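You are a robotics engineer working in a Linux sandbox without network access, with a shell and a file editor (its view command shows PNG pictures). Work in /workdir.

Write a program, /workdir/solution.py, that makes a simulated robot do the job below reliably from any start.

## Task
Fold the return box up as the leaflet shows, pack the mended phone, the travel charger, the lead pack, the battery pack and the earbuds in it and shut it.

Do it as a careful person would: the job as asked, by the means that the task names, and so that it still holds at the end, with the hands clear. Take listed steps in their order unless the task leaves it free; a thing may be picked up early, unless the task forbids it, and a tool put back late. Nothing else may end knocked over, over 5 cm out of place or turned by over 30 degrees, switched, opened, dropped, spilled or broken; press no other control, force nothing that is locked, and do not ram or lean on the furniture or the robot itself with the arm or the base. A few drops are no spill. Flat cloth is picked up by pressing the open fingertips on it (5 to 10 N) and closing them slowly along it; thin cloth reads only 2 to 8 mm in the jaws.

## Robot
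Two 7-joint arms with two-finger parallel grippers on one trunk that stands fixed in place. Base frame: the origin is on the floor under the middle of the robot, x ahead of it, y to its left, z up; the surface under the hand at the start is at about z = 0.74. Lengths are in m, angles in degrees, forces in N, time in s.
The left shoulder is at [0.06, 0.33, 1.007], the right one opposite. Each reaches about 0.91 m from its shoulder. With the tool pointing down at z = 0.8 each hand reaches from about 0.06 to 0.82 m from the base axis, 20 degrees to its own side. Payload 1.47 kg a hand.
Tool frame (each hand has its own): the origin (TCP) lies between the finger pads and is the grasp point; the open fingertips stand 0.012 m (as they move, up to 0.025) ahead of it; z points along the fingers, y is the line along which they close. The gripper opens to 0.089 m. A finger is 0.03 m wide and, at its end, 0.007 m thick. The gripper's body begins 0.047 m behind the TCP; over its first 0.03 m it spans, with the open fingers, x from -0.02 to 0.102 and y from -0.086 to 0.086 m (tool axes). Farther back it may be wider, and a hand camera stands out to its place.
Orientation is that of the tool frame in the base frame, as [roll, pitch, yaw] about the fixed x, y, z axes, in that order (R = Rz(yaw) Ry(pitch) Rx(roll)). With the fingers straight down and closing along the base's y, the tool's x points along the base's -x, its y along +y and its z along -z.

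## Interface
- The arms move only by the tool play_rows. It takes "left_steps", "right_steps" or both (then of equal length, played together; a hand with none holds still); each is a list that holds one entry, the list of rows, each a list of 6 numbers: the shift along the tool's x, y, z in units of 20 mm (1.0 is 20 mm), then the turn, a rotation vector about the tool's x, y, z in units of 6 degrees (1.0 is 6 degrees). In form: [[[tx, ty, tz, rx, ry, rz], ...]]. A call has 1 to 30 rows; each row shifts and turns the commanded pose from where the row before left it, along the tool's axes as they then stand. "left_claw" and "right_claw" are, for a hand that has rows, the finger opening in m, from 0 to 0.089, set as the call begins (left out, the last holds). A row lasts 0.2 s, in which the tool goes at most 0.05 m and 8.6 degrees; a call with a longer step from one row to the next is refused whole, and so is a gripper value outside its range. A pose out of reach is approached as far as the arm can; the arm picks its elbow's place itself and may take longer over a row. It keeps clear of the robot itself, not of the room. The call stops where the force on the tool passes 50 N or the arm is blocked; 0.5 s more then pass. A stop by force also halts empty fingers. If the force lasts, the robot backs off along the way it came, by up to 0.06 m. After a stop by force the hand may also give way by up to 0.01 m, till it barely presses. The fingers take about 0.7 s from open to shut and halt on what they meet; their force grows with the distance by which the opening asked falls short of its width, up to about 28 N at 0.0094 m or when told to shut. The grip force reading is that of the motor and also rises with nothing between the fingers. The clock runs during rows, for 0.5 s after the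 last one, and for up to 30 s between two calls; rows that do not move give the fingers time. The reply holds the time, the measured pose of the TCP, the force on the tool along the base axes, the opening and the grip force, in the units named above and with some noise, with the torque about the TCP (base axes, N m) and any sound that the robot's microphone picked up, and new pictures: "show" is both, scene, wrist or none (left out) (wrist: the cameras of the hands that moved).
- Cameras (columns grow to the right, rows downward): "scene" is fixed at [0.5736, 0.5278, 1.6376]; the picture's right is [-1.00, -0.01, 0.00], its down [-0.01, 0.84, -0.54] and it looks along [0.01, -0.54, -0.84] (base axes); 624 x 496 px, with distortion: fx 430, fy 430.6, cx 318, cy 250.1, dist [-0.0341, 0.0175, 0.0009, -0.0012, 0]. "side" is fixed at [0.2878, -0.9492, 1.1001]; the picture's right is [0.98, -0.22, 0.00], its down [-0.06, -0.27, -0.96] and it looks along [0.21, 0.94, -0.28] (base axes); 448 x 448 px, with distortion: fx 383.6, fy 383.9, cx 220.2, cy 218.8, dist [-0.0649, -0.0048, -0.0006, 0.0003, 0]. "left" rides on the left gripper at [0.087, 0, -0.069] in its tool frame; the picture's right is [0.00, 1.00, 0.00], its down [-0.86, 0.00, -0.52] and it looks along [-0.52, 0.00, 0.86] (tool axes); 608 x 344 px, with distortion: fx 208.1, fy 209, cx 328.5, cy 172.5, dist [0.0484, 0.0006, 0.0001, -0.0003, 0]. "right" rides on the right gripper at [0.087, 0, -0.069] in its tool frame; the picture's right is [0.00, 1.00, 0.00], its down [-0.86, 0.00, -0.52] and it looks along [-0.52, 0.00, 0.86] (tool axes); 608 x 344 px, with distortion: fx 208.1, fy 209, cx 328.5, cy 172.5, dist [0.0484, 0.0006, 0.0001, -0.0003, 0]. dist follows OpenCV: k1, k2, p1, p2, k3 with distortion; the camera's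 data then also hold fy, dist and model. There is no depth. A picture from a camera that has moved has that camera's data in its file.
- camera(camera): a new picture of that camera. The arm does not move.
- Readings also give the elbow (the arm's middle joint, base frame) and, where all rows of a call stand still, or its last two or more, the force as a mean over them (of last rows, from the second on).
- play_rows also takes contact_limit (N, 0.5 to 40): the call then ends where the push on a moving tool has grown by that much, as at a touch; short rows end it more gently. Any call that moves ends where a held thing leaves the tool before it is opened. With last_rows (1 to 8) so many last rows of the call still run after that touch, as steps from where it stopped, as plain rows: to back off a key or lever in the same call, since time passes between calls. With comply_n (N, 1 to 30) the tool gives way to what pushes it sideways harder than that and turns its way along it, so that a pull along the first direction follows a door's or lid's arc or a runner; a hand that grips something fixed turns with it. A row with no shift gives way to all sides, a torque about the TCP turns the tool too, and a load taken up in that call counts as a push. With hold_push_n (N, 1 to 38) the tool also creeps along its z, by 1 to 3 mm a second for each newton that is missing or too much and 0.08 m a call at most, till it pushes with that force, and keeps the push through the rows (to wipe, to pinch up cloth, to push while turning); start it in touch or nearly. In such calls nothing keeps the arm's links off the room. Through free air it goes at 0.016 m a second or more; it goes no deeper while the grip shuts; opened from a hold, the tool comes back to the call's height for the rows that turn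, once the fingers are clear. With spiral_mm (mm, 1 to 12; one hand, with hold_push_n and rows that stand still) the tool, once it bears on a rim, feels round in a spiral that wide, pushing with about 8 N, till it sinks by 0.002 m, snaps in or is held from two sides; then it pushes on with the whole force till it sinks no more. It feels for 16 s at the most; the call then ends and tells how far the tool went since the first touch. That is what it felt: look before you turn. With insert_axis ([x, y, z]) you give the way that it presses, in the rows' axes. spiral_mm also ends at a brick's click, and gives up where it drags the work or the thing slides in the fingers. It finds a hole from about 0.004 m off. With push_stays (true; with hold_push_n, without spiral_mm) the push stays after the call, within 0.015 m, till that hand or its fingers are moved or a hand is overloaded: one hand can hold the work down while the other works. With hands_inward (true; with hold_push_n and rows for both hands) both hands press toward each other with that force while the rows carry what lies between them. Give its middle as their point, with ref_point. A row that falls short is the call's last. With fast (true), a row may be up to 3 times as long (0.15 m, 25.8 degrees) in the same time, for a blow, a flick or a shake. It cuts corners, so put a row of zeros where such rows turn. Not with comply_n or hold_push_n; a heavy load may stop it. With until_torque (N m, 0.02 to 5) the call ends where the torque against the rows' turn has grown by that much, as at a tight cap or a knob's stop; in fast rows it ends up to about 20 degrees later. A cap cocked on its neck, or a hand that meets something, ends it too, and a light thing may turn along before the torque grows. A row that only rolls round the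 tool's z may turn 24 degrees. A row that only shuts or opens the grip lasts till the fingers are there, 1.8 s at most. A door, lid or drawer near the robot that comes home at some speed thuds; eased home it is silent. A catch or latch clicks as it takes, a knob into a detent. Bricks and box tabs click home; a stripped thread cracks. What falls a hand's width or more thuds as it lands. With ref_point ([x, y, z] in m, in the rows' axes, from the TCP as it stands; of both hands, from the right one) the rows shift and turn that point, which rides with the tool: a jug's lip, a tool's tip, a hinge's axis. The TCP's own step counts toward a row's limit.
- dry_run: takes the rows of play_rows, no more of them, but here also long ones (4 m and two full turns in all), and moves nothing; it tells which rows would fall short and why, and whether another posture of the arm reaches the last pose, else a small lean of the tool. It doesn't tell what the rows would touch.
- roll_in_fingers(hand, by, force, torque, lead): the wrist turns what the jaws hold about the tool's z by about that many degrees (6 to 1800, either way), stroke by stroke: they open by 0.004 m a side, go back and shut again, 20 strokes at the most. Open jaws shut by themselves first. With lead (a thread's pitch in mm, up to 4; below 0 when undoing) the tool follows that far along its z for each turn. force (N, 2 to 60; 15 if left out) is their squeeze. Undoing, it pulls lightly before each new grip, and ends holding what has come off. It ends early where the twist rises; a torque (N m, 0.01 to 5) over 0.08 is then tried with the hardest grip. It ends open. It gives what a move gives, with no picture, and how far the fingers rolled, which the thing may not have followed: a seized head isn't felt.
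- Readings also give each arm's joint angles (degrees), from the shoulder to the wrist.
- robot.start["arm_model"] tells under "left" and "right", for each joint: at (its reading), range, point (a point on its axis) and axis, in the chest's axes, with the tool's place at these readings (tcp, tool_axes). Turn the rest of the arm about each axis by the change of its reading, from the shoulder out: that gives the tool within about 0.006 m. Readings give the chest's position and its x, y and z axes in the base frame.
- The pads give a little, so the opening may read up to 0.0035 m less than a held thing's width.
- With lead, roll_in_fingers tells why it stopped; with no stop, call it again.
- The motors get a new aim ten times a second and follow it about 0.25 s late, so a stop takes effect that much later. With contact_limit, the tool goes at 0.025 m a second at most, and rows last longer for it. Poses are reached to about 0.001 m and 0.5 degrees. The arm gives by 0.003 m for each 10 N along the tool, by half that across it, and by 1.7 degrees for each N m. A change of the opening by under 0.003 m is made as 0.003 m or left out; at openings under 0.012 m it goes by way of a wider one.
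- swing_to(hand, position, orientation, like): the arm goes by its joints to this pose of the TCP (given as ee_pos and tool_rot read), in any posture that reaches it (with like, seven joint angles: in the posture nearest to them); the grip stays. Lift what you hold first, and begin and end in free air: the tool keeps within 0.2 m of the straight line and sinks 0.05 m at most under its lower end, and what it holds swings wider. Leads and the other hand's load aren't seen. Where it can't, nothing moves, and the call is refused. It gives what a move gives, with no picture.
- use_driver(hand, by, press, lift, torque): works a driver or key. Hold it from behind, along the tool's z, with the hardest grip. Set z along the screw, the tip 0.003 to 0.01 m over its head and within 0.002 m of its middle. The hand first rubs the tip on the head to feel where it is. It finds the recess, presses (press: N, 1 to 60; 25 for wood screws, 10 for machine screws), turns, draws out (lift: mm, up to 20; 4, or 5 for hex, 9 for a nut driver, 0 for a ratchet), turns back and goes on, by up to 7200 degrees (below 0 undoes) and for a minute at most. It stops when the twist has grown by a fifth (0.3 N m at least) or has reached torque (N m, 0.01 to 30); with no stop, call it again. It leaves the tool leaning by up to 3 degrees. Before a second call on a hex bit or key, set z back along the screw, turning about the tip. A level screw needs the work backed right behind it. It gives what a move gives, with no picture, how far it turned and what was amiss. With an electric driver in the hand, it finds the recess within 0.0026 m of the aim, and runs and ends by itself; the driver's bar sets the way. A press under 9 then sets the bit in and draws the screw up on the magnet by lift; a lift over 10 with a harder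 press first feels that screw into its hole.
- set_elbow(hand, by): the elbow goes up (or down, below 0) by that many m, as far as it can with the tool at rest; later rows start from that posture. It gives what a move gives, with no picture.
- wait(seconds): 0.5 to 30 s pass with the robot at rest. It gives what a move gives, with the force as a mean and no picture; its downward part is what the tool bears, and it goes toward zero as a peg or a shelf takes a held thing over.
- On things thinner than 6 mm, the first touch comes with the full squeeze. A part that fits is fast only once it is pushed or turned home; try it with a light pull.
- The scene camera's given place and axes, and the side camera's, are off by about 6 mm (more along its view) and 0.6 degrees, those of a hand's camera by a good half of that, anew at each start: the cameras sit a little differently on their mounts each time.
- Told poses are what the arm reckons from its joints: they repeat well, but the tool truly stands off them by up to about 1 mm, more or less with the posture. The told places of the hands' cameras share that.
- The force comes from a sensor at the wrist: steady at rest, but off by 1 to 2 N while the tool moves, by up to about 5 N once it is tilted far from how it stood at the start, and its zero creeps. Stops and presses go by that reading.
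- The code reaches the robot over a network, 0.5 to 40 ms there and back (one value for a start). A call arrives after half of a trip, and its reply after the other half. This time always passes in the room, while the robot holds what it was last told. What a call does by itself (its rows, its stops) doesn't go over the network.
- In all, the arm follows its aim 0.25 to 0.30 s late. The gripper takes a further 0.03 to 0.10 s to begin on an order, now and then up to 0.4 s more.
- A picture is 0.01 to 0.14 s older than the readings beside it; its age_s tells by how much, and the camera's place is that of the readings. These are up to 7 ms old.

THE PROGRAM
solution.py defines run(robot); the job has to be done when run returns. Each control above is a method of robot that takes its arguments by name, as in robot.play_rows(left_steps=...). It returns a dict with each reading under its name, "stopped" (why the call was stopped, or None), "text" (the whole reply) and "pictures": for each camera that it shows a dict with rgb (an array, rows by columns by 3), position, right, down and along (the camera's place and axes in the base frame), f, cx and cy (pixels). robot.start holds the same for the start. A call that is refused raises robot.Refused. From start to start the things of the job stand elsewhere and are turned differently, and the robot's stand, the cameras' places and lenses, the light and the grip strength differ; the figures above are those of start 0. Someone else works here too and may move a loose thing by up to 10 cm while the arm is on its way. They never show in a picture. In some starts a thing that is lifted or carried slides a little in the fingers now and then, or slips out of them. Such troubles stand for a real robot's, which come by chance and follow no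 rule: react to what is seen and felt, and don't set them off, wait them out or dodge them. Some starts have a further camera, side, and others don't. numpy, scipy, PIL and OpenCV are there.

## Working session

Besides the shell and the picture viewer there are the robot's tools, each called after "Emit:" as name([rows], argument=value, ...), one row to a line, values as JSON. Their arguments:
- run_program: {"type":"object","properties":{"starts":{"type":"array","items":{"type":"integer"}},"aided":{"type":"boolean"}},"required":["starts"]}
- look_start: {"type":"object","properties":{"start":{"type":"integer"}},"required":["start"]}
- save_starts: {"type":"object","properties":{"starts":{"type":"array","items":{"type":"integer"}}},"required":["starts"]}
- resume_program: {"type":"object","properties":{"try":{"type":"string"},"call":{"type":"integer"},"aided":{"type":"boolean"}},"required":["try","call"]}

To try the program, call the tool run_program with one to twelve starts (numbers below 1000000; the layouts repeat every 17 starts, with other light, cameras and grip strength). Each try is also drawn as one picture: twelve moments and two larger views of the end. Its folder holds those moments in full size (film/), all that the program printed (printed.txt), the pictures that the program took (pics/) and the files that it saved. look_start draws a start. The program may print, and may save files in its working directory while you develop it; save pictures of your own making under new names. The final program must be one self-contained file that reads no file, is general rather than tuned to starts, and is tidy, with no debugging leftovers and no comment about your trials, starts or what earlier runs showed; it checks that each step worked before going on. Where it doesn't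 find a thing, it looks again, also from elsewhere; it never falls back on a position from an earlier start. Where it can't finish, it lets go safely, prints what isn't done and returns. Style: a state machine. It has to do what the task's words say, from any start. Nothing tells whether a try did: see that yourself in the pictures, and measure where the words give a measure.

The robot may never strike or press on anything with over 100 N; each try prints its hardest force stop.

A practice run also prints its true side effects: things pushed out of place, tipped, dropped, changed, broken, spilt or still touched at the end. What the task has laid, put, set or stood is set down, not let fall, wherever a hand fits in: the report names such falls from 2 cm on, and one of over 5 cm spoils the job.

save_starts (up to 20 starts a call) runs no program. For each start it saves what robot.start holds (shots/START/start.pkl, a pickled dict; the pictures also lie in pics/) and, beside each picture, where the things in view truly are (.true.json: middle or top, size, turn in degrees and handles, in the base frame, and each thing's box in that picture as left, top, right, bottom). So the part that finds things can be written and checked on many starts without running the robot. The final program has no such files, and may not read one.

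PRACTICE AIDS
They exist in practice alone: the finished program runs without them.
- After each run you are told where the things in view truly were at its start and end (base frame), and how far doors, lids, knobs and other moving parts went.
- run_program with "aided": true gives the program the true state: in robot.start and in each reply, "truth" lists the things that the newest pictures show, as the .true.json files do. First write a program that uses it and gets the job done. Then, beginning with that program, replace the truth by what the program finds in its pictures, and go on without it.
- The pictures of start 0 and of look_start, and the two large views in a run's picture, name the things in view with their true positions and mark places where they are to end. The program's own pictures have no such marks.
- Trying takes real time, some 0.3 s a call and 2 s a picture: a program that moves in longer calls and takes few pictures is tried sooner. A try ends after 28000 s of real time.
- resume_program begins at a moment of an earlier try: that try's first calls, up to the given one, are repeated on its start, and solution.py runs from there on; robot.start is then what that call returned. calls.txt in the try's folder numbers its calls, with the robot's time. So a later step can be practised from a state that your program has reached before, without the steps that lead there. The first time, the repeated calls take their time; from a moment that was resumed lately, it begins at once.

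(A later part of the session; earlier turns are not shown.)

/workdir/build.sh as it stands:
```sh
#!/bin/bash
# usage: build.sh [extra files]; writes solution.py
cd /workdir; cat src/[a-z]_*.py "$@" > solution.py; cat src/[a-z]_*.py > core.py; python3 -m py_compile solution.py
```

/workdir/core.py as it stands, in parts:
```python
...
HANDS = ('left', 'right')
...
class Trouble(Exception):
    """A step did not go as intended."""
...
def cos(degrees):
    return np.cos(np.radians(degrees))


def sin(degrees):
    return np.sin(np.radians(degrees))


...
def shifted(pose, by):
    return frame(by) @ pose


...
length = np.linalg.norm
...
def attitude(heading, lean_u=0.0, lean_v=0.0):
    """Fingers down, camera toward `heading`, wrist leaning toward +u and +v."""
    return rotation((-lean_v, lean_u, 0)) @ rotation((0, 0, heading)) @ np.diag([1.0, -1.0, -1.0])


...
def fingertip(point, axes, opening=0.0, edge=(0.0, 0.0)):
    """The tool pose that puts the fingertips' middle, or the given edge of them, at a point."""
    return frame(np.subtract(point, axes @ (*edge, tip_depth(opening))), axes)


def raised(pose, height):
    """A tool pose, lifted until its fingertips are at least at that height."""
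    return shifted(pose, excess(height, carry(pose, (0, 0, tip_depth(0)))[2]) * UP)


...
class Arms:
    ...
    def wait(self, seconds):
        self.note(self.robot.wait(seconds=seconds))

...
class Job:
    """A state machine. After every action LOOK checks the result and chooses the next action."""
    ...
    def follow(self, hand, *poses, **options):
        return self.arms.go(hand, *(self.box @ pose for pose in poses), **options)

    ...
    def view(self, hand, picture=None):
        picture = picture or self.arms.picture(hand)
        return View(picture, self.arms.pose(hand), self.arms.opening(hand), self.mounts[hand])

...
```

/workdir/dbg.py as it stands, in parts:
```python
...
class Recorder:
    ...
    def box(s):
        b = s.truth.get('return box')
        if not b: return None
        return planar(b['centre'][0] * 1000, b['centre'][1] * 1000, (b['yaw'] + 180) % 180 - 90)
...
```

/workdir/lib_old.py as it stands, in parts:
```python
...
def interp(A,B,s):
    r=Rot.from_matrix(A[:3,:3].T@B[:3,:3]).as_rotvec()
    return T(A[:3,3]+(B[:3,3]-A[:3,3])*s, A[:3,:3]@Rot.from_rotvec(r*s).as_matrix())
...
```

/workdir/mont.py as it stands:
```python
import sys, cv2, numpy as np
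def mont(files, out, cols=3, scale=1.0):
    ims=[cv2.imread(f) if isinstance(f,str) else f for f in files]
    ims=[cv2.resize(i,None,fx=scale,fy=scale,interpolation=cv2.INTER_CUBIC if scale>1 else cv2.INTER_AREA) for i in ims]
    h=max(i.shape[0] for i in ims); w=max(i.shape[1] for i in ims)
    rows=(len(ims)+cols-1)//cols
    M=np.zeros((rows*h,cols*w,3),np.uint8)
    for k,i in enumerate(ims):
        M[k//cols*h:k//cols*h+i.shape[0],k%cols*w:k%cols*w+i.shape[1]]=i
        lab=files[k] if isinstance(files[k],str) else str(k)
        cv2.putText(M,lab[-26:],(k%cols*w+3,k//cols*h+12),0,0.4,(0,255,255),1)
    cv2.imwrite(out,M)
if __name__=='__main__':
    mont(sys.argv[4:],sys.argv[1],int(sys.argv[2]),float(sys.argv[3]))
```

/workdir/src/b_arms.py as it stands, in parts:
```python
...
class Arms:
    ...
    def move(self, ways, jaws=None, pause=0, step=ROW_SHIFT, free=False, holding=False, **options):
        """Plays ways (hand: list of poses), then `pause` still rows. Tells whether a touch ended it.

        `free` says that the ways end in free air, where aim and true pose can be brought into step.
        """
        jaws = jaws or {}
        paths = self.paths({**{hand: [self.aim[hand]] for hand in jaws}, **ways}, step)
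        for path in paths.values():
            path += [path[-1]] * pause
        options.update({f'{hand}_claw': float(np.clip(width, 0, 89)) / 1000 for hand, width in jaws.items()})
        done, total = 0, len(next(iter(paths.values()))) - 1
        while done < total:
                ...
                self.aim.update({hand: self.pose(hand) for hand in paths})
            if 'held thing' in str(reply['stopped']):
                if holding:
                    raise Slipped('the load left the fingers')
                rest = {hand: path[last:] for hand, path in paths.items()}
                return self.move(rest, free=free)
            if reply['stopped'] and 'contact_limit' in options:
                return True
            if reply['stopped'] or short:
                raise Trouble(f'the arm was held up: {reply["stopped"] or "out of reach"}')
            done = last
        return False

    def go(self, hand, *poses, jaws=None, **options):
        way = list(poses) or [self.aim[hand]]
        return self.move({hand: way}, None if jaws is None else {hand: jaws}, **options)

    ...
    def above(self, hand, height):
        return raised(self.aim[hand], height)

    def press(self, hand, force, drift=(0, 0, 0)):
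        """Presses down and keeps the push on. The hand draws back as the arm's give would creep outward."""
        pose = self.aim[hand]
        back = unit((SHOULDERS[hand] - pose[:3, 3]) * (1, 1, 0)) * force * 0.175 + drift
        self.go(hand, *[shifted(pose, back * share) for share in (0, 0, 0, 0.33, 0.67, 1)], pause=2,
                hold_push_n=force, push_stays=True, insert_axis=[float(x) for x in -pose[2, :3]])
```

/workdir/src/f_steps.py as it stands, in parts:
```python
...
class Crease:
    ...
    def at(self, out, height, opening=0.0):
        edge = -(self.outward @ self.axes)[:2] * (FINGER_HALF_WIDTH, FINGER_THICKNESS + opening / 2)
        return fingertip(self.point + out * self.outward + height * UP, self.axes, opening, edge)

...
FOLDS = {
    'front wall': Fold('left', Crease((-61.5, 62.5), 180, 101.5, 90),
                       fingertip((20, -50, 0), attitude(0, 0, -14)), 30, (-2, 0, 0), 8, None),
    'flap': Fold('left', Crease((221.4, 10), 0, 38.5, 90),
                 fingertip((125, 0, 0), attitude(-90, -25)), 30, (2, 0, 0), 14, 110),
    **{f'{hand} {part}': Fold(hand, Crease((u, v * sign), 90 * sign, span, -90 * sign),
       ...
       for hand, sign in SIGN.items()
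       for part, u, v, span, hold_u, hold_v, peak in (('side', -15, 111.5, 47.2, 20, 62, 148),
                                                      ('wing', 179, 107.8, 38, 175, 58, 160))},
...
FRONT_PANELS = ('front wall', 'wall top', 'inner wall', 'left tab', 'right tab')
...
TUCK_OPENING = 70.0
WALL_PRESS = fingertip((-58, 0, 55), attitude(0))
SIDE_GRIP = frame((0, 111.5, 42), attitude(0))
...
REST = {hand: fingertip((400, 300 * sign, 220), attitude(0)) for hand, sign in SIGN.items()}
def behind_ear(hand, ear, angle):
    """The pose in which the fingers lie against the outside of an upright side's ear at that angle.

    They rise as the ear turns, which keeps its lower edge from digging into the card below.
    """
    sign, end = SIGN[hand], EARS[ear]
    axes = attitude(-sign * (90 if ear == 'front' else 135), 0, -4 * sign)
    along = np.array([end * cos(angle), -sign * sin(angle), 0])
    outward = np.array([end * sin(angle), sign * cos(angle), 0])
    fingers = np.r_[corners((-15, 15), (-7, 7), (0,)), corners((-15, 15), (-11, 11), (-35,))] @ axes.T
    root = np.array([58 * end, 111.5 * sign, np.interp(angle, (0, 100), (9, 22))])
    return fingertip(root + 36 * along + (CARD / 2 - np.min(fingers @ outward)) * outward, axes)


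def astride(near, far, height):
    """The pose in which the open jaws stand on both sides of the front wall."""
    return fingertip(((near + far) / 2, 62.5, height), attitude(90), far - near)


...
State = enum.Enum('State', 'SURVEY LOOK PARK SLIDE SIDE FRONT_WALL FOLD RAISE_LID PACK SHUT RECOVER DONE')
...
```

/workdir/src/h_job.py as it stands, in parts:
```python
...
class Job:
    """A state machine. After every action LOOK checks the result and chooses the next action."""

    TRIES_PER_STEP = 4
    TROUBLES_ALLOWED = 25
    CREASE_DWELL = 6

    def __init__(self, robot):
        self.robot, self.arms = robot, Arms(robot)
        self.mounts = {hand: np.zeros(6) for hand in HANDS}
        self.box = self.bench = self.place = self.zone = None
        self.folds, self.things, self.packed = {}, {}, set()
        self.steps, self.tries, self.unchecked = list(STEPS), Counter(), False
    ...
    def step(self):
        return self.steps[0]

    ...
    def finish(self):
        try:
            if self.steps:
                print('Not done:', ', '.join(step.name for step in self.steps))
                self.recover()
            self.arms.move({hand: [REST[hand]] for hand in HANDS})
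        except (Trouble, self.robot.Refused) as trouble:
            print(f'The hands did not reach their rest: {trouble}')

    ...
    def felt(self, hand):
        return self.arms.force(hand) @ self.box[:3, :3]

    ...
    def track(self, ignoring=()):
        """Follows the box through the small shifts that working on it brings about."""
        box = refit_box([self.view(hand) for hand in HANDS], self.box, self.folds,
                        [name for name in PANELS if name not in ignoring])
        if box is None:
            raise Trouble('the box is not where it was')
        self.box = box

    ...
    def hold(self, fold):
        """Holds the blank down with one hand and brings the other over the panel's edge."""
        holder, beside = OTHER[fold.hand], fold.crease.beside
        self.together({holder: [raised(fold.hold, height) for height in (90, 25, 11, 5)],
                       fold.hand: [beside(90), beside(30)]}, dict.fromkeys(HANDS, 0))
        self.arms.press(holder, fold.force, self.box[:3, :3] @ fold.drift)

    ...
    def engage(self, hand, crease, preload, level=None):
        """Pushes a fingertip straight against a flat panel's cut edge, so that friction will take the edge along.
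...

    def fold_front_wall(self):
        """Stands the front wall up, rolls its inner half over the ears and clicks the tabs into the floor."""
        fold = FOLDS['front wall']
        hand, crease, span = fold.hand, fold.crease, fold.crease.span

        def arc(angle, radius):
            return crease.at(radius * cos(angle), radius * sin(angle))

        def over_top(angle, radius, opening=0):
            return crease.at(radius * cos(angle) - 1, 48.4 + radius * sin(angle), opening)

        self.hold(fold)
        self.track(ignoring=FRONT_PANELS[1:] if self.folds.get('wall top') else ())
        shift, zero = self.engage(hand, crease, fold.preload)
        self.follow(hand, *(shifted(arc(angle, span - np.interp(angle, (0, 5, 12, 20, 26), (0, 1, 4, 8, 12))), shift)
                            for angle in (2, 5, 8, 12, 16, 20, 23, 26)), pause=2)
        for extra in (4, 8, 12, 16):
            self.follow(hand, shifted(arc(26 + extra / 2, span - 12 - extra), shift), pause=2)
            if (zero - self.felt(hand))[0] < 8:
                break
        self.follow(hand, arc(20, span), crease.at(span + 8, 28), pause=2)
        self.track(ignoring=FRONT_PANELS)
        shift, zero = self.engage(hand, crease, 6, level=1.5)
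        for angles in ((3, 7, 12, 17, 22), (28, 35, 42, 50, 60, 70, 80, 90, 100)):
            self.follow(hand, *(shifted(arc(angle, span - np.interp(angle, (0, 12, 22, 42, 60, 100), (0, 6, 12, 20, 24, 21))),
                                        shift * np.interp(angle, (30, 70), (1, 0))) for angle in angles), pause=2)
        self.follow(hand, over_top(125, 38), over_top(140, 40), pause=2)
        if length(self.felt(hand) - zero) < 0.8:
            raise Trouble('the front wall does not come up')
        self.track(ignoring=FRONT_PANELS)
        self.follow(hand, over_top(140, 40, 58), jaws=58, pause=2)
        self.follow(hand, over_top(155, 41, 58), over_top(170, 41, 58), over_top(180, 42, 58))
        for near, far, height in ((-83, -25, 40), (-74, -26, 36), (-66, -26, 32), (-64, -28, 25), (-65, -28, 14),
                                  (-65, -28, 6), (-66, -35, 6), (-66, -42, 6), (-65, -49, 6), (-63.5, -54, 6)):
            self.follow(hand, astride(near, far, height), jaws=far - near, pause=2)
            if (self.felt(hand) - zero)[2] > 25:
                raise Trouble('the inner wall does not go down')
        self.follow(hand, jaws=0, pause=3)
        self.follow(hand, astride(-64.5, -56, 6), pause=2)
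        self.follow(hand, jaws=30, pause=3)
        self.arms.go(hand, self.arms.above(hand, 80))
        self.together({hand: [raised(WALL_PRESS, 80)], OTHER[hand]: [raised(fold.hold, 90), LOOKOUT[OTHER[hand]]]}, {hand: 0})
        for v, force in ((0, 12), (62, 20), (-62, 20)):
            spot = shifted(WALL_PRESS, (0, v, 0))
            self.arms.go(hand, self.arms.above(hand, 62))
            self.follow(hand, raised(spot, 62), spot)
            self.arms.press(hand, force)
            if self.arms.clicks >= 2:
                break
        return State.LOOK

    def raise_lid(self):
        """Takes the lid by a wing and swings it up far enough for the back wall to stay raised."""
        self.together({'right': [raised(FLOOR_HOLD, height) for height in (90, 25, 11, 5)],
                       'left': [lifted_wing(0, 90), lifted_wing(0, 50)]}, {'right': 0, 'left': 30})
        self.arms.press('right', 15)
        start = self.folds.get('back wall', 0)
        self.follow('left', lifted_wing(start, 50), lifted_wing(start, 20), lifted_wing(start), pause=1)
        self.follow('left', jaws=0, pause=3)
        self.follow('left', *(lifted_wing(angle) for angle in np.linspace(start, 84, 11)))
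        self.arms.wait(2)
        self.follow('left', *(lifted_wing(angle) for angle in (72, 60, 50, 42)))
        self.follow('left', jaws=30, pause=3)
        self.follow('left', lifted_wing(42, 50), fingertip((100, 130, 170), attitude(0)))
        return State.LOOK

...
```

```bash
cd /workdir && cut -c1-900 runs/043_start104/log.txt; python3 - <<'E'
import cv2,glob,numpy as np
from mont import mont
fs=sorted(glob.glob('runs/043_start104/pics/*.png'))
fs=[f for f in fs if 'left' in f][2:]+[f for f in fs if 'right' in f]
mont(fs,'v/m.png',3,1.0)
E
```

```text
#1 219s _run:1702 L(454,14,74.5) F(-1,0,2) w58.0 R(554,-87,3.0) F(2,-1,30) | RBE80 RS77 LFE97 IW20 WT28 RFE97 FW92 LS77 B(528,-40,7)
#4 220s _run:1708 L(462,15,67.9) F(0,0,4) w58.8 | RBE80 RS78 LFE98 IW27 WT31 RFE98 FW92 LS78 B(528,-40,7)
#6 222s _run:1708 L(467,16,59.1) F(1,0,5) w59.5 | RBE80 RS79 LFE96 IW29 WT38 RFE97 FW91 LS80 B(528,-40,7)
#8 223s _run:1708 L(469,15,52.8) F(2,1,6) w60.0 | RBE80 RS80 LFE96 IW32 WT41 RFE98 FW91 LS80 B(528,-40,7)
#11 224s _run:1711 L(469,15,44.4) F(2,1,6) w60.4 | RBE80 RS82 LFE88 IW35 WT52 RFE90 FW84 LS82 B(528,-40,7)
#13 226s _run:1711 L(473,16,40.1) F(2,0,6) w50.4 | RBE80 RS82 LFE88 IW38 WT53 RFE88 FW83 LS82 B(528,-40,7)
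#15 227s _run:1711 L(475,16,37.3) F(-2,0,9) w43.2 | RBE80 RS83 LFE97 IW34 WT52 RFE97 FW91 LS83 B(528,-40,7)
#17 228s _run:1711 L(472,14,30.2) F(-7,0,10) w40.8 | RBE80 RS83 LFE98 IW26 WT44 RFE98 FW91 LS83 B(528,-40,7)
{'name': 'return box inner wall', 'centre': [0.494, -0.044, 0.801], 'handles': [[0.508, -0.043, 0.807]], 'moves': 'turns', 'axis': [-0.12, 0.99, 0.0], 'pivot': [0.472, -0.047, 0.793], 'now': 25.6, 'shut_open': [90.0, 0.0]} {'name': 'return box wall top', 'centre': [0.47, -0.047, 0.791], 'moves': 'turns', 'axis': [-0.12, 0.99, 0.0], 'pivot': [0.468, -0.048, 0.788], 'now': 42.9, 'shut_open': [90.0, 0.0]} {'name': 'return box front wall', 'centre': [0.467, -0.048, 0.765], 'moves': 'turns', 'axis': [-0.12, 0.99, 0.0], 'pivot': [0.467, -0.048, 0.741], 'now': 91.2, 'shut_open': [90.0, 0.0]}
```

View /workdir/v/m.png

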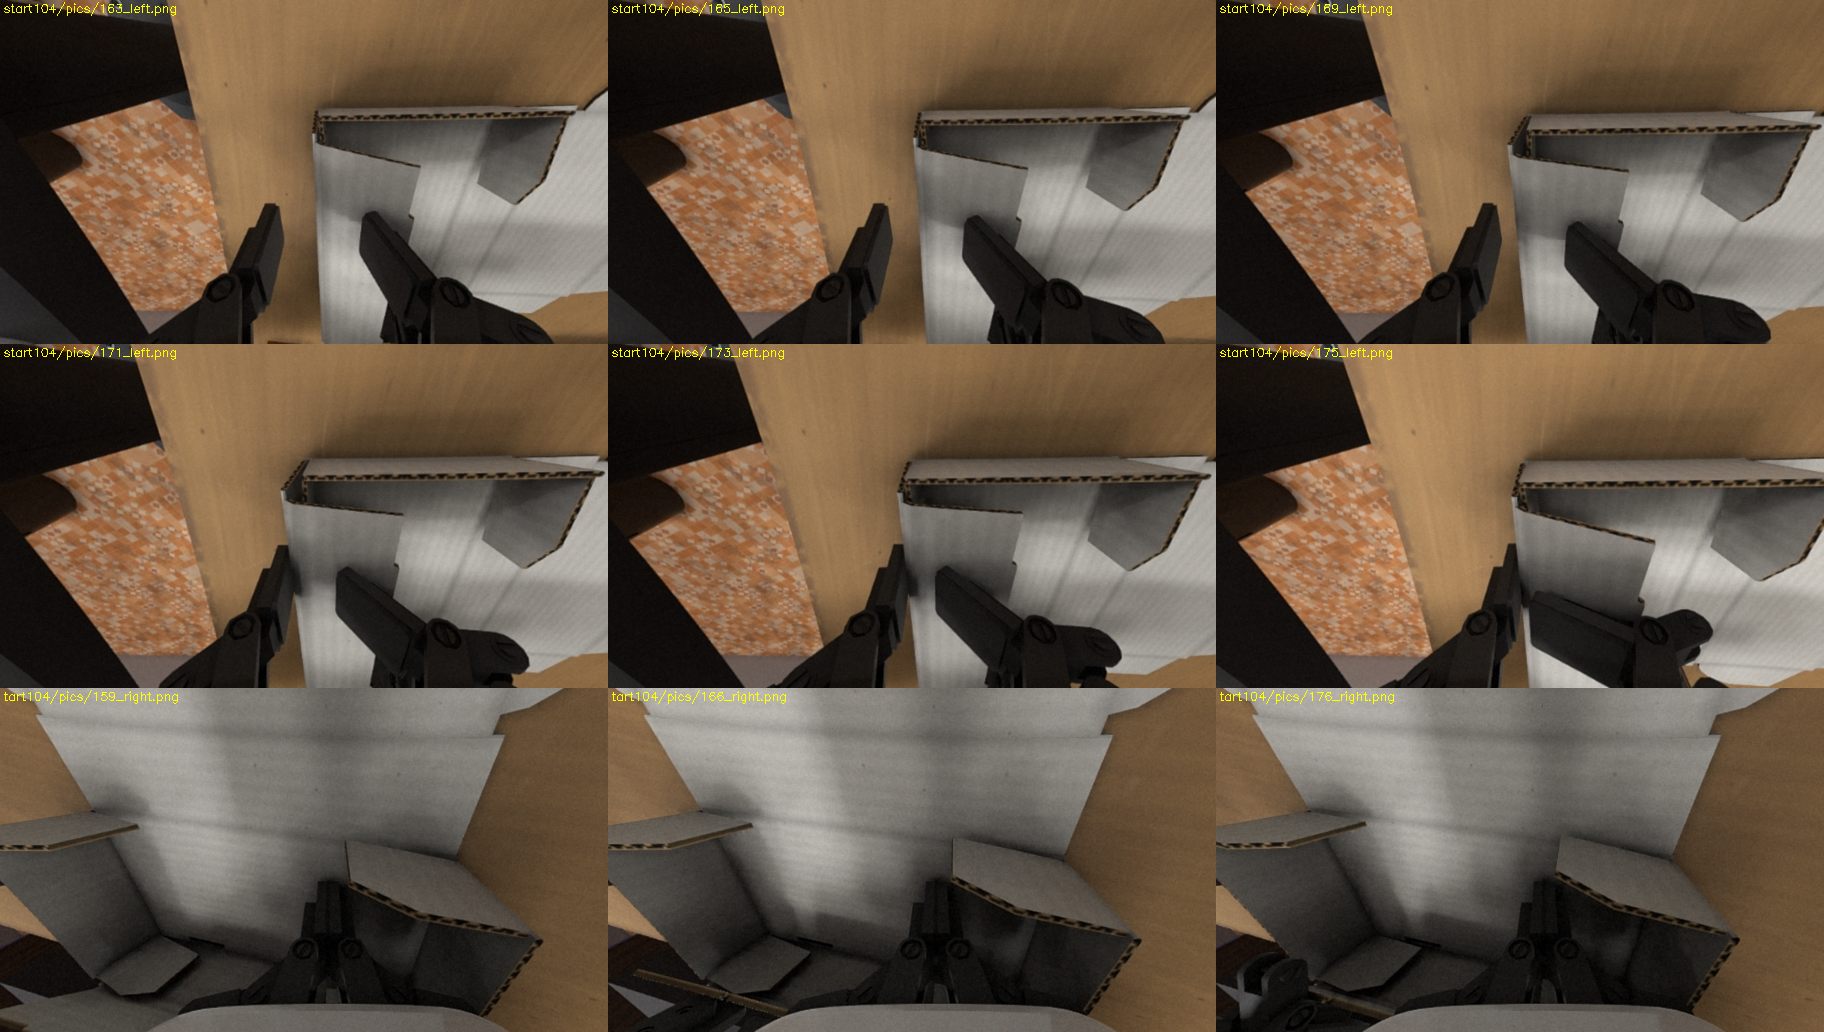

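```bash
cd /workdir && cat > exp/s1.py <<'E'
def astride(u, height, opening, lean=0):
    return fingertip((u, 62.5, height), attitude(90, -lean), opening, (0, opening / 2))
def _run(robot):
    j = Job(robot); j.arms.wait(0.5); j.box = REC.box()
    hand = 'left'
    for u, h, w, lean in ((-38, 72, 58, 0), (-30, 66, 58, 12), (-24, 58, 56, 22), (-21, 49, 50, 24), (-21, 40, 47, 24), (-26, 31, 41, 20), (-33, 26, 32, 14), (-39, 24, 25, 8), (-46, 22, 18, 3), (-51, 22, 12, 0), (-53.5, 22, 9, 0)):
        j.follow(hand, astride(u, h, w, lean), jaws=w, pause=2)
        if h in (49, 40, 31, 26, 24): j.view('left')
    j.follow(hand, jaws=0, pause=4); j.view('left')
E
./build.sh dbg.py exp/s1.py
cat > sl.sh <<'E'
#!/bin/bash
# compact log: sl.sh RUN [from] [to]
sed -n "${2:-1},${3:-999}p" $1/log.txt | sed 's/ [a-z_]*:[0-9]* / /; s/ [LR]BE[0-9-]*//g; s/\[\[.*//; s/-0,/0,/g; s/-0)/0)/g' | cut -c1-${W:-170}
E
chmod +x sl.sh
```

```text
(no output)
```

Emit:
resume_program(try="runs/041_start104", call=128, aided=true)

```text
start 104: the program ran to its end; ended at 243 s after 21 calls; force stops 0; side effects: px box is still touched; px box inner is still touched; picture: runs/044_start104/film.png
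truly, at the start (base frame, m): return box middle [0.544, -0.044, 0.741], turned -68.0 degrees; mended phone middle [0.603, 0.241, 0.748], turned 157.0 degrees; return box inside top [0.545, -0.043, 0.743], turned -68.0 degrees; travel charger middle [0.502, 0.198, 0.751], turned 107.0 degrees; lead pack middle [0.441, -0.316, 0.75], turned -10.0 degrees; battery pack middle [0.563, -0.303, 0.748], turned -67.0 degrees; earbuds middle [0.633, -0.231, 0.751], turned -83.0 degrees; return box left side middle [0.493, 0.082, 0.741], turned to 0.0 degrees (shut 90.0, open 0.0); return box left front ear middle [0.412, 0.049, 0.741], turned to -0.0 degrees (shut 90.0, open 0.0); return box left back ear middle [0.572, 0.113, 0.741], turned to 0.0 degrees (shut 90.0, open 0.0); return box front wall middle [0.465, -0.075, 0.741], turned to -0.0 degrees (shut 90.0, open 0.0); return box right front ear middle [0.513, -0.201, 0.741], turned to -0.0 degrees (shut 90.0, open 0.0); return box inner wall middle [0.415, -0.095, 0.741], turned to -0.0 degrees (shut 90.0, open 0.0); return box wall top middle [0.44, -0.085, 0.741], turned to -0.0 degrees (shut 90.0, open 0.0); return box left lid wing middle [0.653, 0.134, 0.741], turned to 0.0 degrees (shut 90.0, open 0.0); return box back wall middle [0.623, -0.012, 0.741], turned to -0.0 degrees (shut 90.0, open 0.0)
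truly, at the end (base frame, m): return box middle [0.528, -0.04, 0.741], turned -83.0 degrees; return box inside top [0.53, -0.04, 0.743], turned -83.0 degrees; lead pack middle [0.441, -0.316, 0.75], turned -10.0 degrees; battery pack middle [0.563, -0.303, 0.748], turned -67.0 degrees; earbuds middle [0.619, -0.282, 0.751], turned -81.0 degrees; return box left front ear middle [0.466, 0.041, 0.77], turned to 103.0 degrees (shut 90.0, open 0.0); return box right back ear middle [0.601, -0.122, 0.769], turned to 80.1 degrees (shut 90.0, open 0.0); return box wall top middle [0.471, -0.047, 0.791], turned to 42.4 degrees (shut 90.0, open 0.0); return box right side middle [0.542, -0.155, 0.765], turned to 80.1 degrees (shut 90.0, open 0.0); return box inner wall middle [0.496, -0.044, 0.797], turned to 34.8 degrees (shut 90.0, open 0.0); return box front wall middle [0.468, -0.047, 0.765], turned to 92.4 degrees (shut 90.0, open 0.0); return box right front ear middle [0.487, -0.133, 0.77], turned to 103.0 degrees (shut 90.0, open 0.0); return box left side middle [0.514, 0.075, 0.765], turned to 80.1 degrees (shut 90.0, open 0.0); return box back wall middle [0.613, -0.03, 0.741], turned to 0.1 degrees (shut 90.0, open 0.0); return box left back ear middle [0.576, 0.056, 0.769], turned to 88.1 degrees (shut 90.0, open 0.0); return box lid middle [0.692, -0.02, 0.742], turned to -0.1 degrees (shut 90.0, open 0.0)
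truly, parts that move: return box left side turns from 90 (shut) to 0 (open) degrees: 0 at the start, 0 to 80.1 on the way, 80.1 at the end; return box left front ear turns from 90 (shut) to 0 (open) degrees: -0 at the start, -0 to 104.8 on the way, 103 at the end; return box left back ear turns from 90 (shut) to 0 (open) degrees: 0 at the start, 0 to 88.1 on the way, 88.1 at the end; return box front wall turns from 90 (shut) to 0 (open) degrees: -0 at the start, -0 to 93 on the way, 92.4 at the end; return box right front ear turns from 90 (shut) to 0 (open) degrees: -0 at the start, -0 to 104.8 on the way, 103 at the end; return box inner wall turns from 90 (shut) to 0 (open) degrees: -0 at the start, -0 to 36.6 on the way, 34.8 at the end; return box wall top turns from 90 (shut) to 0 (open) degrees: -0 at the start, -0 to 42.4 on the way, 42.4 at the end; return box left lid wing turns from 90 (shut) to 0 (open) degrees: 0 at the start, 0 to 0 on the way, 0 at the end
```

```bash
cd /workdir && ./sl.sh runs/044_start104; python3 - <<'E'
import cv2,glob,numpy as np
from mont import mont
fs=sorted(glob.glob('runs/044_start104/pics/*.png'))
ims=[cv2.imread(f)[60:,120:500] for f in fs]
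mont(ims,'v/m.png',3,1.0)
E
```

```text
#1 219s L(454,14,74.5) F(-1,0,2) w58.0 R(554,-87,3.0) F(2,-1,30) | RS77 LFE97 IW20 WT28 RFE97 FW92 LS77 B(528,-40,7)
#2 220s L(454,14,73.5) F(-1,1,3) w58.0 | RS77 LFE97 IW21 WT28 RFE97 FW92 LS77 B(528,-40,7)
#3 222s L(463,15,61.9) F(0,1,4) w59.2 | RS77 LFE97 IW23 WT29 RFE97 FW91 LS78 B(528,-40,7)
#4 223s L(470,15,50.0) F(0,0,4) w58.3 | RS78 LFE97 IW25 WT30 RFE97 FW92 LS78 B(528,-40,7)
#5 225s L(477,16,43.3) F(1,0,6) w52.8 | RS78 LFE97 IW29 WT32 RFE97 FW92 LS78 B(528,-40,7)
#7 226s L(476,14,35.3) F(-4,0,8) w50.4 | RS79 LFE98 IW21 WT31 RFE98 FW92 LS79 B(528,-40,7)
#9 227s L(474,14,30.0) F(-5,1,12) w45.1 | RS79 LFE103 IW21 WT30 RFE103 FW93 LS79 B(528,-40,7)
#11 229s L(471,14,27.0) F(-5,0,9) w37.2 | RS78 LFE105 IW25 WT37 RFE105 FW93 LS79 B(528,-40,7)
#13 231s L(468,13,27.4) F(0,0,2) w32.9 stopped in row 3 (left hand): the held thing left the tool; the commanded pose is now the measured one | RS79 LFE102 IW29 WT39 RFE1
#14 232s L(468,13,26.5) F(-6,0,11) w32.9 | RS79 LFE102 IW30 WT40 RFE102 FW92 LS79 B(528,-40,7)
#16 234s L(466,13,28.0) F(0,0,3) w32.9 stopped in row 3 (left hand): the held thing left the tool; the commanded pose is now the measured one | RS79 LFE102 IW32 WT40 RFE1
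#17 234s L(467,13,26.7) F(-4,0,10) w32.9 | RS80 LFE102 IW34 WT40 RFE102 FW92 LS80 B(528,-40,7)
#18 236s L(465,13,26.7) F(-1,0,9) w32.9 | RS80 LFE102 IW37 WT40 RFE102 FW92 LS80 B(528,-40,7)
#19 237s L(465,13,26.7) F(-1,0,9) w32.9 | RS80 LFE103 IW36 WT41 RFE103 FW92 LS80 B(528,-40,7)
#20 243s L(465,13,26.6) F(-1,-1,9) w32.9 | RS80 LFE103 IW35 WT42 RFE103 FW92 LS80 B(528,-40,7)
```

View /workdir/v/m.png

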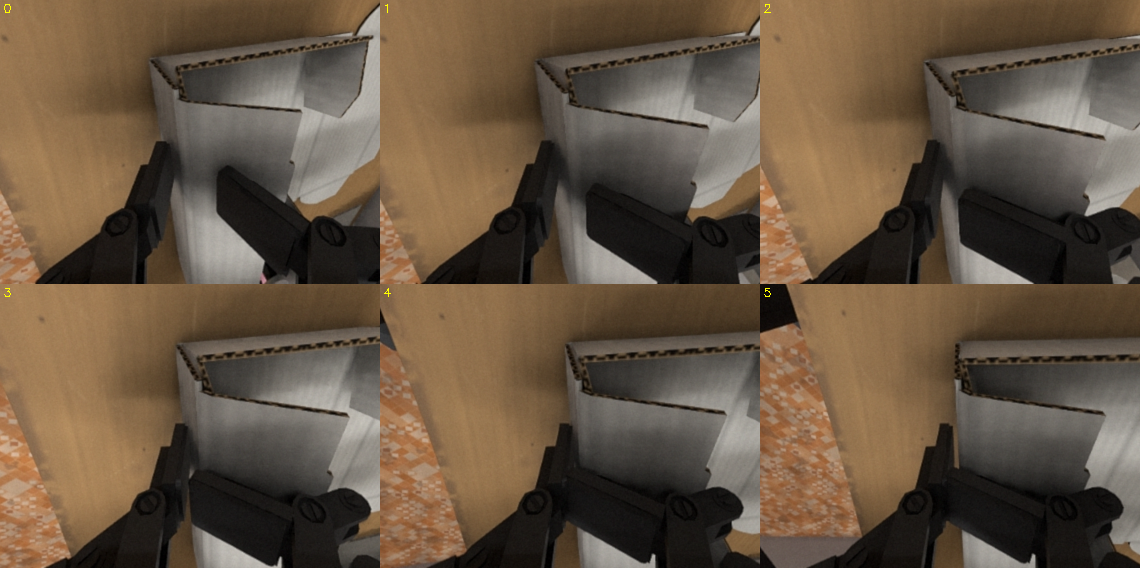

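```bash
cd /workdir && cat > exp/s1.py <<'E'
def astride(u, height, opening, lean=0):
    return fingertip((u, 62.5, height), attitude(90, -lean), opening, (0, opening / 2))
def _run(robot):
    j = Job(robot); j.arms.wait(0.5); j.box = REC.box()
    hand = 'left'
    for u, h in ((-28, 68), (-23, 60), (-21, 52), (-21, 45), (-21, 40)):
        j.follow(hand, astride(u, h, 0), pause=2)
    j.arms.wait(3)
    j.follow(hand, astride(-22, 50, 0), astride(-24, 59, 0), pause=2)
    for u, h, w, lean in ((-24, 59, 56, 0), (-23, 56, 56, 20), (-21, 49, 50, 20), (-21, 40, 47, 20), (-26, 31, 41, 18), (-33, 26, 32, 14), (-39, 24, 25, 8), (-46, 22, 18, 3), (-51, 22, 12, 0), (-53.5, 22, 9, 0)):
        j.follow(hand, astride(u, h, w, lean), jaws=w, pause=2)
        if h in (56, 49, 40, 31, 24): j.view('left')
    j.follow(hand, jaws=0, pause=4); j.view('left')
E
./build.sh dbg.py exp/s1.py
```

```text
(no output)
```

Emit:
resume_program(try="runs/041_start104", call=125, aided=true)

```text
start 104: the program ran to its end; ended at 244 s after 25 calls; force stops 0; side effects: px box is still touched; px box front is still touched; px box inner is still touched; picture: runs/045_start104/film.png
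truly, at the start (base frame, m): return box middle [0.544, -0.044, 0.741], turned -68.0 degrees; mended phone middle [0.603, 0.241, 0.748], turned 157.0 degrees; return box inside top [0.545, -0.043, 0.743], turned -68.0 degrees; travel charger middle [0.502, 0.198, 0.751], turned 107.0 degrees; lead pack middle [0.441, -0.316, 0.75], turned -10.0 degrees; battery pack middle [0.563, -0.303, 0.748], turned -67.0 degrees; earbuds middle [0.633, -0.231, 0.751], turned -83.0 degrees; return box left side middle [0.493, 0.082, 0.741], turned to 0.0 degrees (shut 90.0, open 0.0); return box left front ear middle [0.412, 0.049, 0.741], turned to -0.0 degrees (shut 90.0, open 0.0); return box left back ear middle [0.572, 0.113, 0.741], turned to 0.0 degrees (shut 90.0, open 0.0); return box front wall middle [0.465, -0.075, 0.741], turned to -0.0 degrees (shut 90.0, open 0.0); return box right front ear middle [0.513, -0.201, 0.741], turned to -0.0 degrees (shut 90.0, open 0.0); return box inner wall middle [0.415, -0.095, 0.741], turned to -0.0 degrees (shut 90.0, open 0.0); return box wall top middle [0.44, -0.085, 0.741], turned to -0.0 degrees (shut 90.0, open 0.0); return box left lid wing middle [0.653, 0.134, 0.741], turned to 0.0 degrees (shut 90.0, open 0.0); return box back wall middle [0.623, -0.012, 0.741], turned to -0.0 degrees (shut 90.0, open 0.0)
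truly, at the end (base frame, m): return box middle [0.528, -0.04, 0.741], turned -83.0 degrees; mended phone middle [0.603, 0.241, 0.748], turned 157.0 degrees; return box inside top [0.53, -0.04, 0.743], turned -83.0 degrees; travel charger middle [0.502, 0.198, 0.751], turned 107.0 degrees; lead pack middle [0.441, -0.316, 0.75], turned -10.0 degrees; battery pack middle [0.563, -0.303, 0.748], turned -67.0 degrees; earbuds middle [0.619, -0.282, 0.751], turned -81.0 degrees; return box left front ear middle [0.46, 0.036, 0.766], turned to 90.0 degrees (shut 90.0, open 0.0); return box right back ear middle [0.601, -0.118, 0.766], turned to 80.1 degrees (shut 90.0, open 0.0); return box right side middle [0.542, -0.152, 0.765], turned to 87.7 degrees (shut 90.0, open 0.0); return box wall top middle [0.47, -0.047, 0.79], turned to 57.9 degrees (shut 90.0, open 0.0); return box inner wall middle [0.473, -0.047, 0.769], turned to 121.4 degrees (shut 90.0, open 0.0); return box front wall middle [0.467, -0.047, 0.765], turned to 90.6 degrees (shut 90.0, open 0.0); return box left side middle [0.515, 0.072, 0.765], turned to 87.7 degrees (shut 90.0, open 0.0); return box right front ear middle [0.48, -0.13, 0.766], turned to 90.0 degrees (shut 90.0, open 0.0); return box back wall middle [0.613, -0.03, 0.741], turned to 0.2 degrees (shut 90.0, open 0.0)
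truly, parts that move: return box left side turns from 90 (shut) to 0 (open) degrees: 0 at the start, 0 to 143.1 on the way, 87.7 at the end; return box left front ear turns from 90 (shut) to 0 (open) degrees: -0 at the start, -19.6 to 129.4 on the way, 90 at the end; return box left back ear turns from 90 (shut) to 0 (open) degrees: 0 at the start, -19.6 to 153.1 on the way, 88.1 at the end; return box front wall turns from 90 (shut) to 0 (open) degrees: -0 at the start, -0.2 to 94.2 on the way, 90.6 at the end; return box right front ear turns from 90 (shut) to 0 (open) degrees: -0 at the start, -17.8 to 135.3 on the way, 90 at the end; return box inner wall turns from 90 (shut) to 0 (open) degrees: -0 at the start, -0 to 121.4 on the way, 121.4 at the end; return box wall top turns from 90 (shut) to 0 (open) degrees: -0 at the start, -0 to 57.9 on the way, 57.9 at the end; return box left lid wing turns from 90 (shut) to 0 (open) degrees: 0 at the start, 0 to 0 on the way, 0 at the end
```

```bash
cd /workdir && ./sl.sh runs/045_start104
```

```text
#1 218s L(480,16,75.5) F(-1,1,3) R(554,-87,3.0) F(2,-1,30) | RS76 IW22 LFE93 WT31 RFE93 FW88 LS76 B(528,-40,7)
#2 219s L(491,18,67.1) F(-3,0,2) | RS77 IW26 LFE106 WT37 RFE106 FW94 LS77 B(528,-40,7)
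#3 220s L(494,18,61.5) F(-7,1,8) | RS78 IW31 LFE109 WT40 RFE110 FW94 LS78 B(528,-40,7)
#4 221s L(496,18,58.2) F(-11,4,16) | RS79 IW39 LFE110 WT39 RFE111 FW94 LS79 B(528,-40,7)
#5 222s L(497,17,55.4) F(-12,6,22) | RS80 IW46 LFE110 WT38 RFE111 FW94 LS80 B(528,-40,7)
#6 224s L(499,17,52.4) F(-9,4,24) | RS82 IW51 LFE111 WT39 RFE112 FW93 LS81 B(528,-40,7)
#7 227s L(500,16,49.6) F(-7,1,19) R(554,-87,3.0) F(3,0,29) | RS84 IW51 LFE111 WT44 RFE112 FW92 LS84 B(528,-40,7)
#8 229s L(498,18,58.6) F(1,-1,2) | RS84 IW44 LFE93 WT39 RFE93 FW90 LS84 B(528,-40,7)
#9 230s L(469,15,58.7) F(0,0,2) w55.6 | RS84 IW44 LFE93 WT39 RFE93 FW91 LS84 B(528,-40,7)
#10 231s L(471,16,46.7) F(0,0,3) w55.9 | RS84 IW45 LFE93 WT40 RFE93 FW91 LS84 B(528,-40,7)
#12 233s L(476,16,41.1) F(-1,0,4) w50.4 | RS84 IW49 LFE94 WT46 RFE94 FW91 LS84 B(528,-40,7)
#14 234s L(479,16,34.0) F(0,1,6) w48.0 | RS84 IW54 LFE95 WT52 RFE95 FW91 LS84 B(528,-40,7)
#16 235s L(477,16,27.8) F(0,0,6) w41.5 | RS85 IW69 LFE94 WT50 RFE94 FW91 LS85 B(528,-40,7)
#18 236s L(473,15,24.7) F(0,0,6) w32.9 | RS85 IW83 LFE90 WT51 RFE90 FW88 LS85 B(528,-40,7)
#19 238s L(470,15,23.3) F(0,-1,5) w26.4 | RS86 IW97 LFE89 WT49 RFE89 FW88 LS86 B(528,-40,7)
#21 240s L(467,15,22.2) F(3,-2,2) w19.9 | RS87 IW108 LFE90 WT50 RFE90 FW89 LS87 B(528,-40,7)
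#22 241s L(464,15,21.6) F(2,-2,2) w13.7 | RS87 IW118 LFE90 WT52 RFE90 FW90 LS87 B(528,-40,7)
#23 243s L(464,14,21.1) F(3,-2,1) w12.0 | RS88 IW121 LFE90 WT52 RFE90 FW90 LS88 B(528,-40,7)
#24 244s L(462,14,20.6) F(1,-3,0) w9.2 | RS88 IW121 LFE90 WT58 RFE90 FW91 LS88 B(528,-40,7)
```

```bash
cd /workdir && python3 - <<'E'
import re
def sub(path, old, new):
    s=open(path).read(); assert s.count(old)==1, (path, old, s.count(old)); open(path,'w').write(s.replace(old,new))
f='src/f_steps.py'
sub(f,'''    They rise as the ear turns, which keeps its lower edge from digging into the card below.
''','''    They lean away from it and touch it low down; higher up they would tip the side and wedge the ear.
''')
sub(f,"0, -4 * sign)","0, sign * np.interp(angle, (55, 125), (14, -12)))")
sub(f,"np.interp(angle, (0, 100), (9, 22))])","8])")
sub(f,"20, 62, 148)","20, 62, 152)")
sub(f,'''def astride(near, far, height):
    """The pose in which the open jaws stand on both sides of the front wall."""
    return fingertip(((near + far) / 2, 62.5, height), attitude(90), far - near)
''','''def astride(u, height, opening=0.0, lean=0.0):
    """The pose that puts one fingertip on the inner wall while the other is outside the front wall."""
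    return fingertip((u, 62.5, height), attitude(90, -lean), opening, (0, opening / 2))
''')
sub(f,"WALL_PRESS = fingertip((-58, 0, 55), attitude(0))","WALL_PRESS = fingertip((-57, -45, 57), attitude(0, 0, -10))")
f='src/h_job.py'
s=open(f).read()
a=s.index('    def fold_front_wall(self):'); b=s.index('    def raise_lid(self):')
s=s[:a]+'''    def fold_front_wall(self):
        """Stands the front wall up, rolls its inner half over the ears and clicks the tabs into the floor."""
        self.hold(FOLDS['front wall'])
        zero = self.raise_front_wall()
        self.roll_inner_wall(zero)
        self.click_tabs()
        return State.LOOK

    def raise_front_wall(self):
        """Kinks the wall by its edge so that the edge stays up, then pushes it upright. Returns the force's zero."""
        hand, crease, *_, preload, _ = FOLDS['front wall']

        def arc(angle, shortening, shift):
            radius = crease.span - shortening
            return shifted(crease.at(radius * cos(angle), radius * sin(angle)), shift)

        self.track(ignoring=FRONT_PANELS[1:] if self.tries['front wall'] > 1 else ())
        shift, zero = self.engage(hand, crease, preload)
        self.follow(hand, *(arc(angle, np.interp(angle, (0, 5, 12, 20, 26, 30), (0, 1, 4, 8, 12, 19)), shift)
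                            for angle in (2, 5, 8, 12, 16, 20, 23, 26, 28, 30)), pause=4)
        self.follow(hand, arc(20, 0, 0), crease.at(crease.span + 8, 28), pause=2)
        self.track(ignoring=FRONT_PANELS)
        shift, zero = self.engage(hand, crease, 6, level=1.5)
        self.follow(hand, *(arc(angle, np.interp(angle, (0, 12, 22, 42, 60, 100), (0, 6, 12, 20, 24, 21)),
                                shift * np.interp(angle, (30, 70), (1, 0)))
                            for angle in (3, 7, 12, 17, 22, 22, 28, 35, 42, 50, 60, 70, 80, 90, 100)),
                    astride(-48, 79), astride(-37, 73), pause=2)
        if length(self.felt(hand) - zero) < 0.8:
            raise Trouble('the front wall does not come up')
        self.track(ignoring=FRONT_PANELS)
        return zero

    def roll_inner_wall(self, zero):
        """Bends the inner wall over with shut jaws, as an open fingertip would curl, then closes the jaws on both walls."""
        self.follow('left', astride(-30, 66), astride(-26, 58), astride(-24, 50), astride(-23, 41), step=5)
        self.arms.wait(3)
        self.follow('left', astride(-23, 50), astride(-24, 59), pause=1)
        for u, height, opening, lean in ((-24, 59, 56, 0), (-23, 56, 56, 20), (-21, 49, 50, 20), (-21, 40, 47, 20),
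                                         (-26, 31, 41, 18), (-33, 26, 32, 14), (-39, 24, 25, 8), (-46, 22, 18, 3),
                                         (-51, 22, 12, 0)):
            self.follow('left', astride(u, height, opening, lean), jaws=opening, pause=2)
            if (self.felt('left') - zero)[2] > 20 or self.arms.opening('left') > opening + 8:
                raise Trouble('the inner wall does not go down')
        self.follow('left', astride(-58.5, 22), jaws=0, pause=4)
        if not 5 < self.arms.opening('left') < 12.5:
            raise Trouble('the inner wall does not close up')

    def click_tabs(self):
        """Presses the wall's top while the jaws ease off, so that the tabs slide over their slots and drop in."""
        self.arms.go('right', self.arms.above('right', 70), free=True)
        self.follow('right', raised(WALL_PRESS, 70), WALL_PRESS)
        self.arms.press('right', 18)
        for opening in (13, 16, 36):
            self.follow('left', jaws=opening, pause=3)
        self.arms.go('left', self.arms.above('left', 100), free=True)
        if self.arms.clicks < 2:
            self.arms.press('right', 30)

'''+s[b:]
s=s.replace("TROUBLES_ALLOWED = 25","TROUBLES_ALLOWED = 12")
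open(f,'w').write(s)
f='src/b_arms.py'
sub(f,'''            if reply['stopped'] or short:
                raise''','''            if reply['stopped'] or (short and not free):
                raise''')
sub(f,"`free` says that the ways end in free air, where aim and true pose can be brought into step.","`free` says that the ways end in free air, where falling short does no harm and aim and true pose\n        can be brought into step.")
sub('src/h_job.py',"self.arms.move({hand: [REST[hand]] for hand in HANDS})\n","self.arms.move({hand: [REST[hand]] for hand in HANDS}, free=True)\n")
E
cat > exp/stop.py <<'E'
_l2 = Job.look
def look(self):
    st = _l2(self)
    return State.DONE if self.steps and self.step.name == 'left wing' or self.tries['troubles'] > 1 else st
Job.look = look
E
./build.sh dbg.py exp/stop.py
```

```text
(no output)
```

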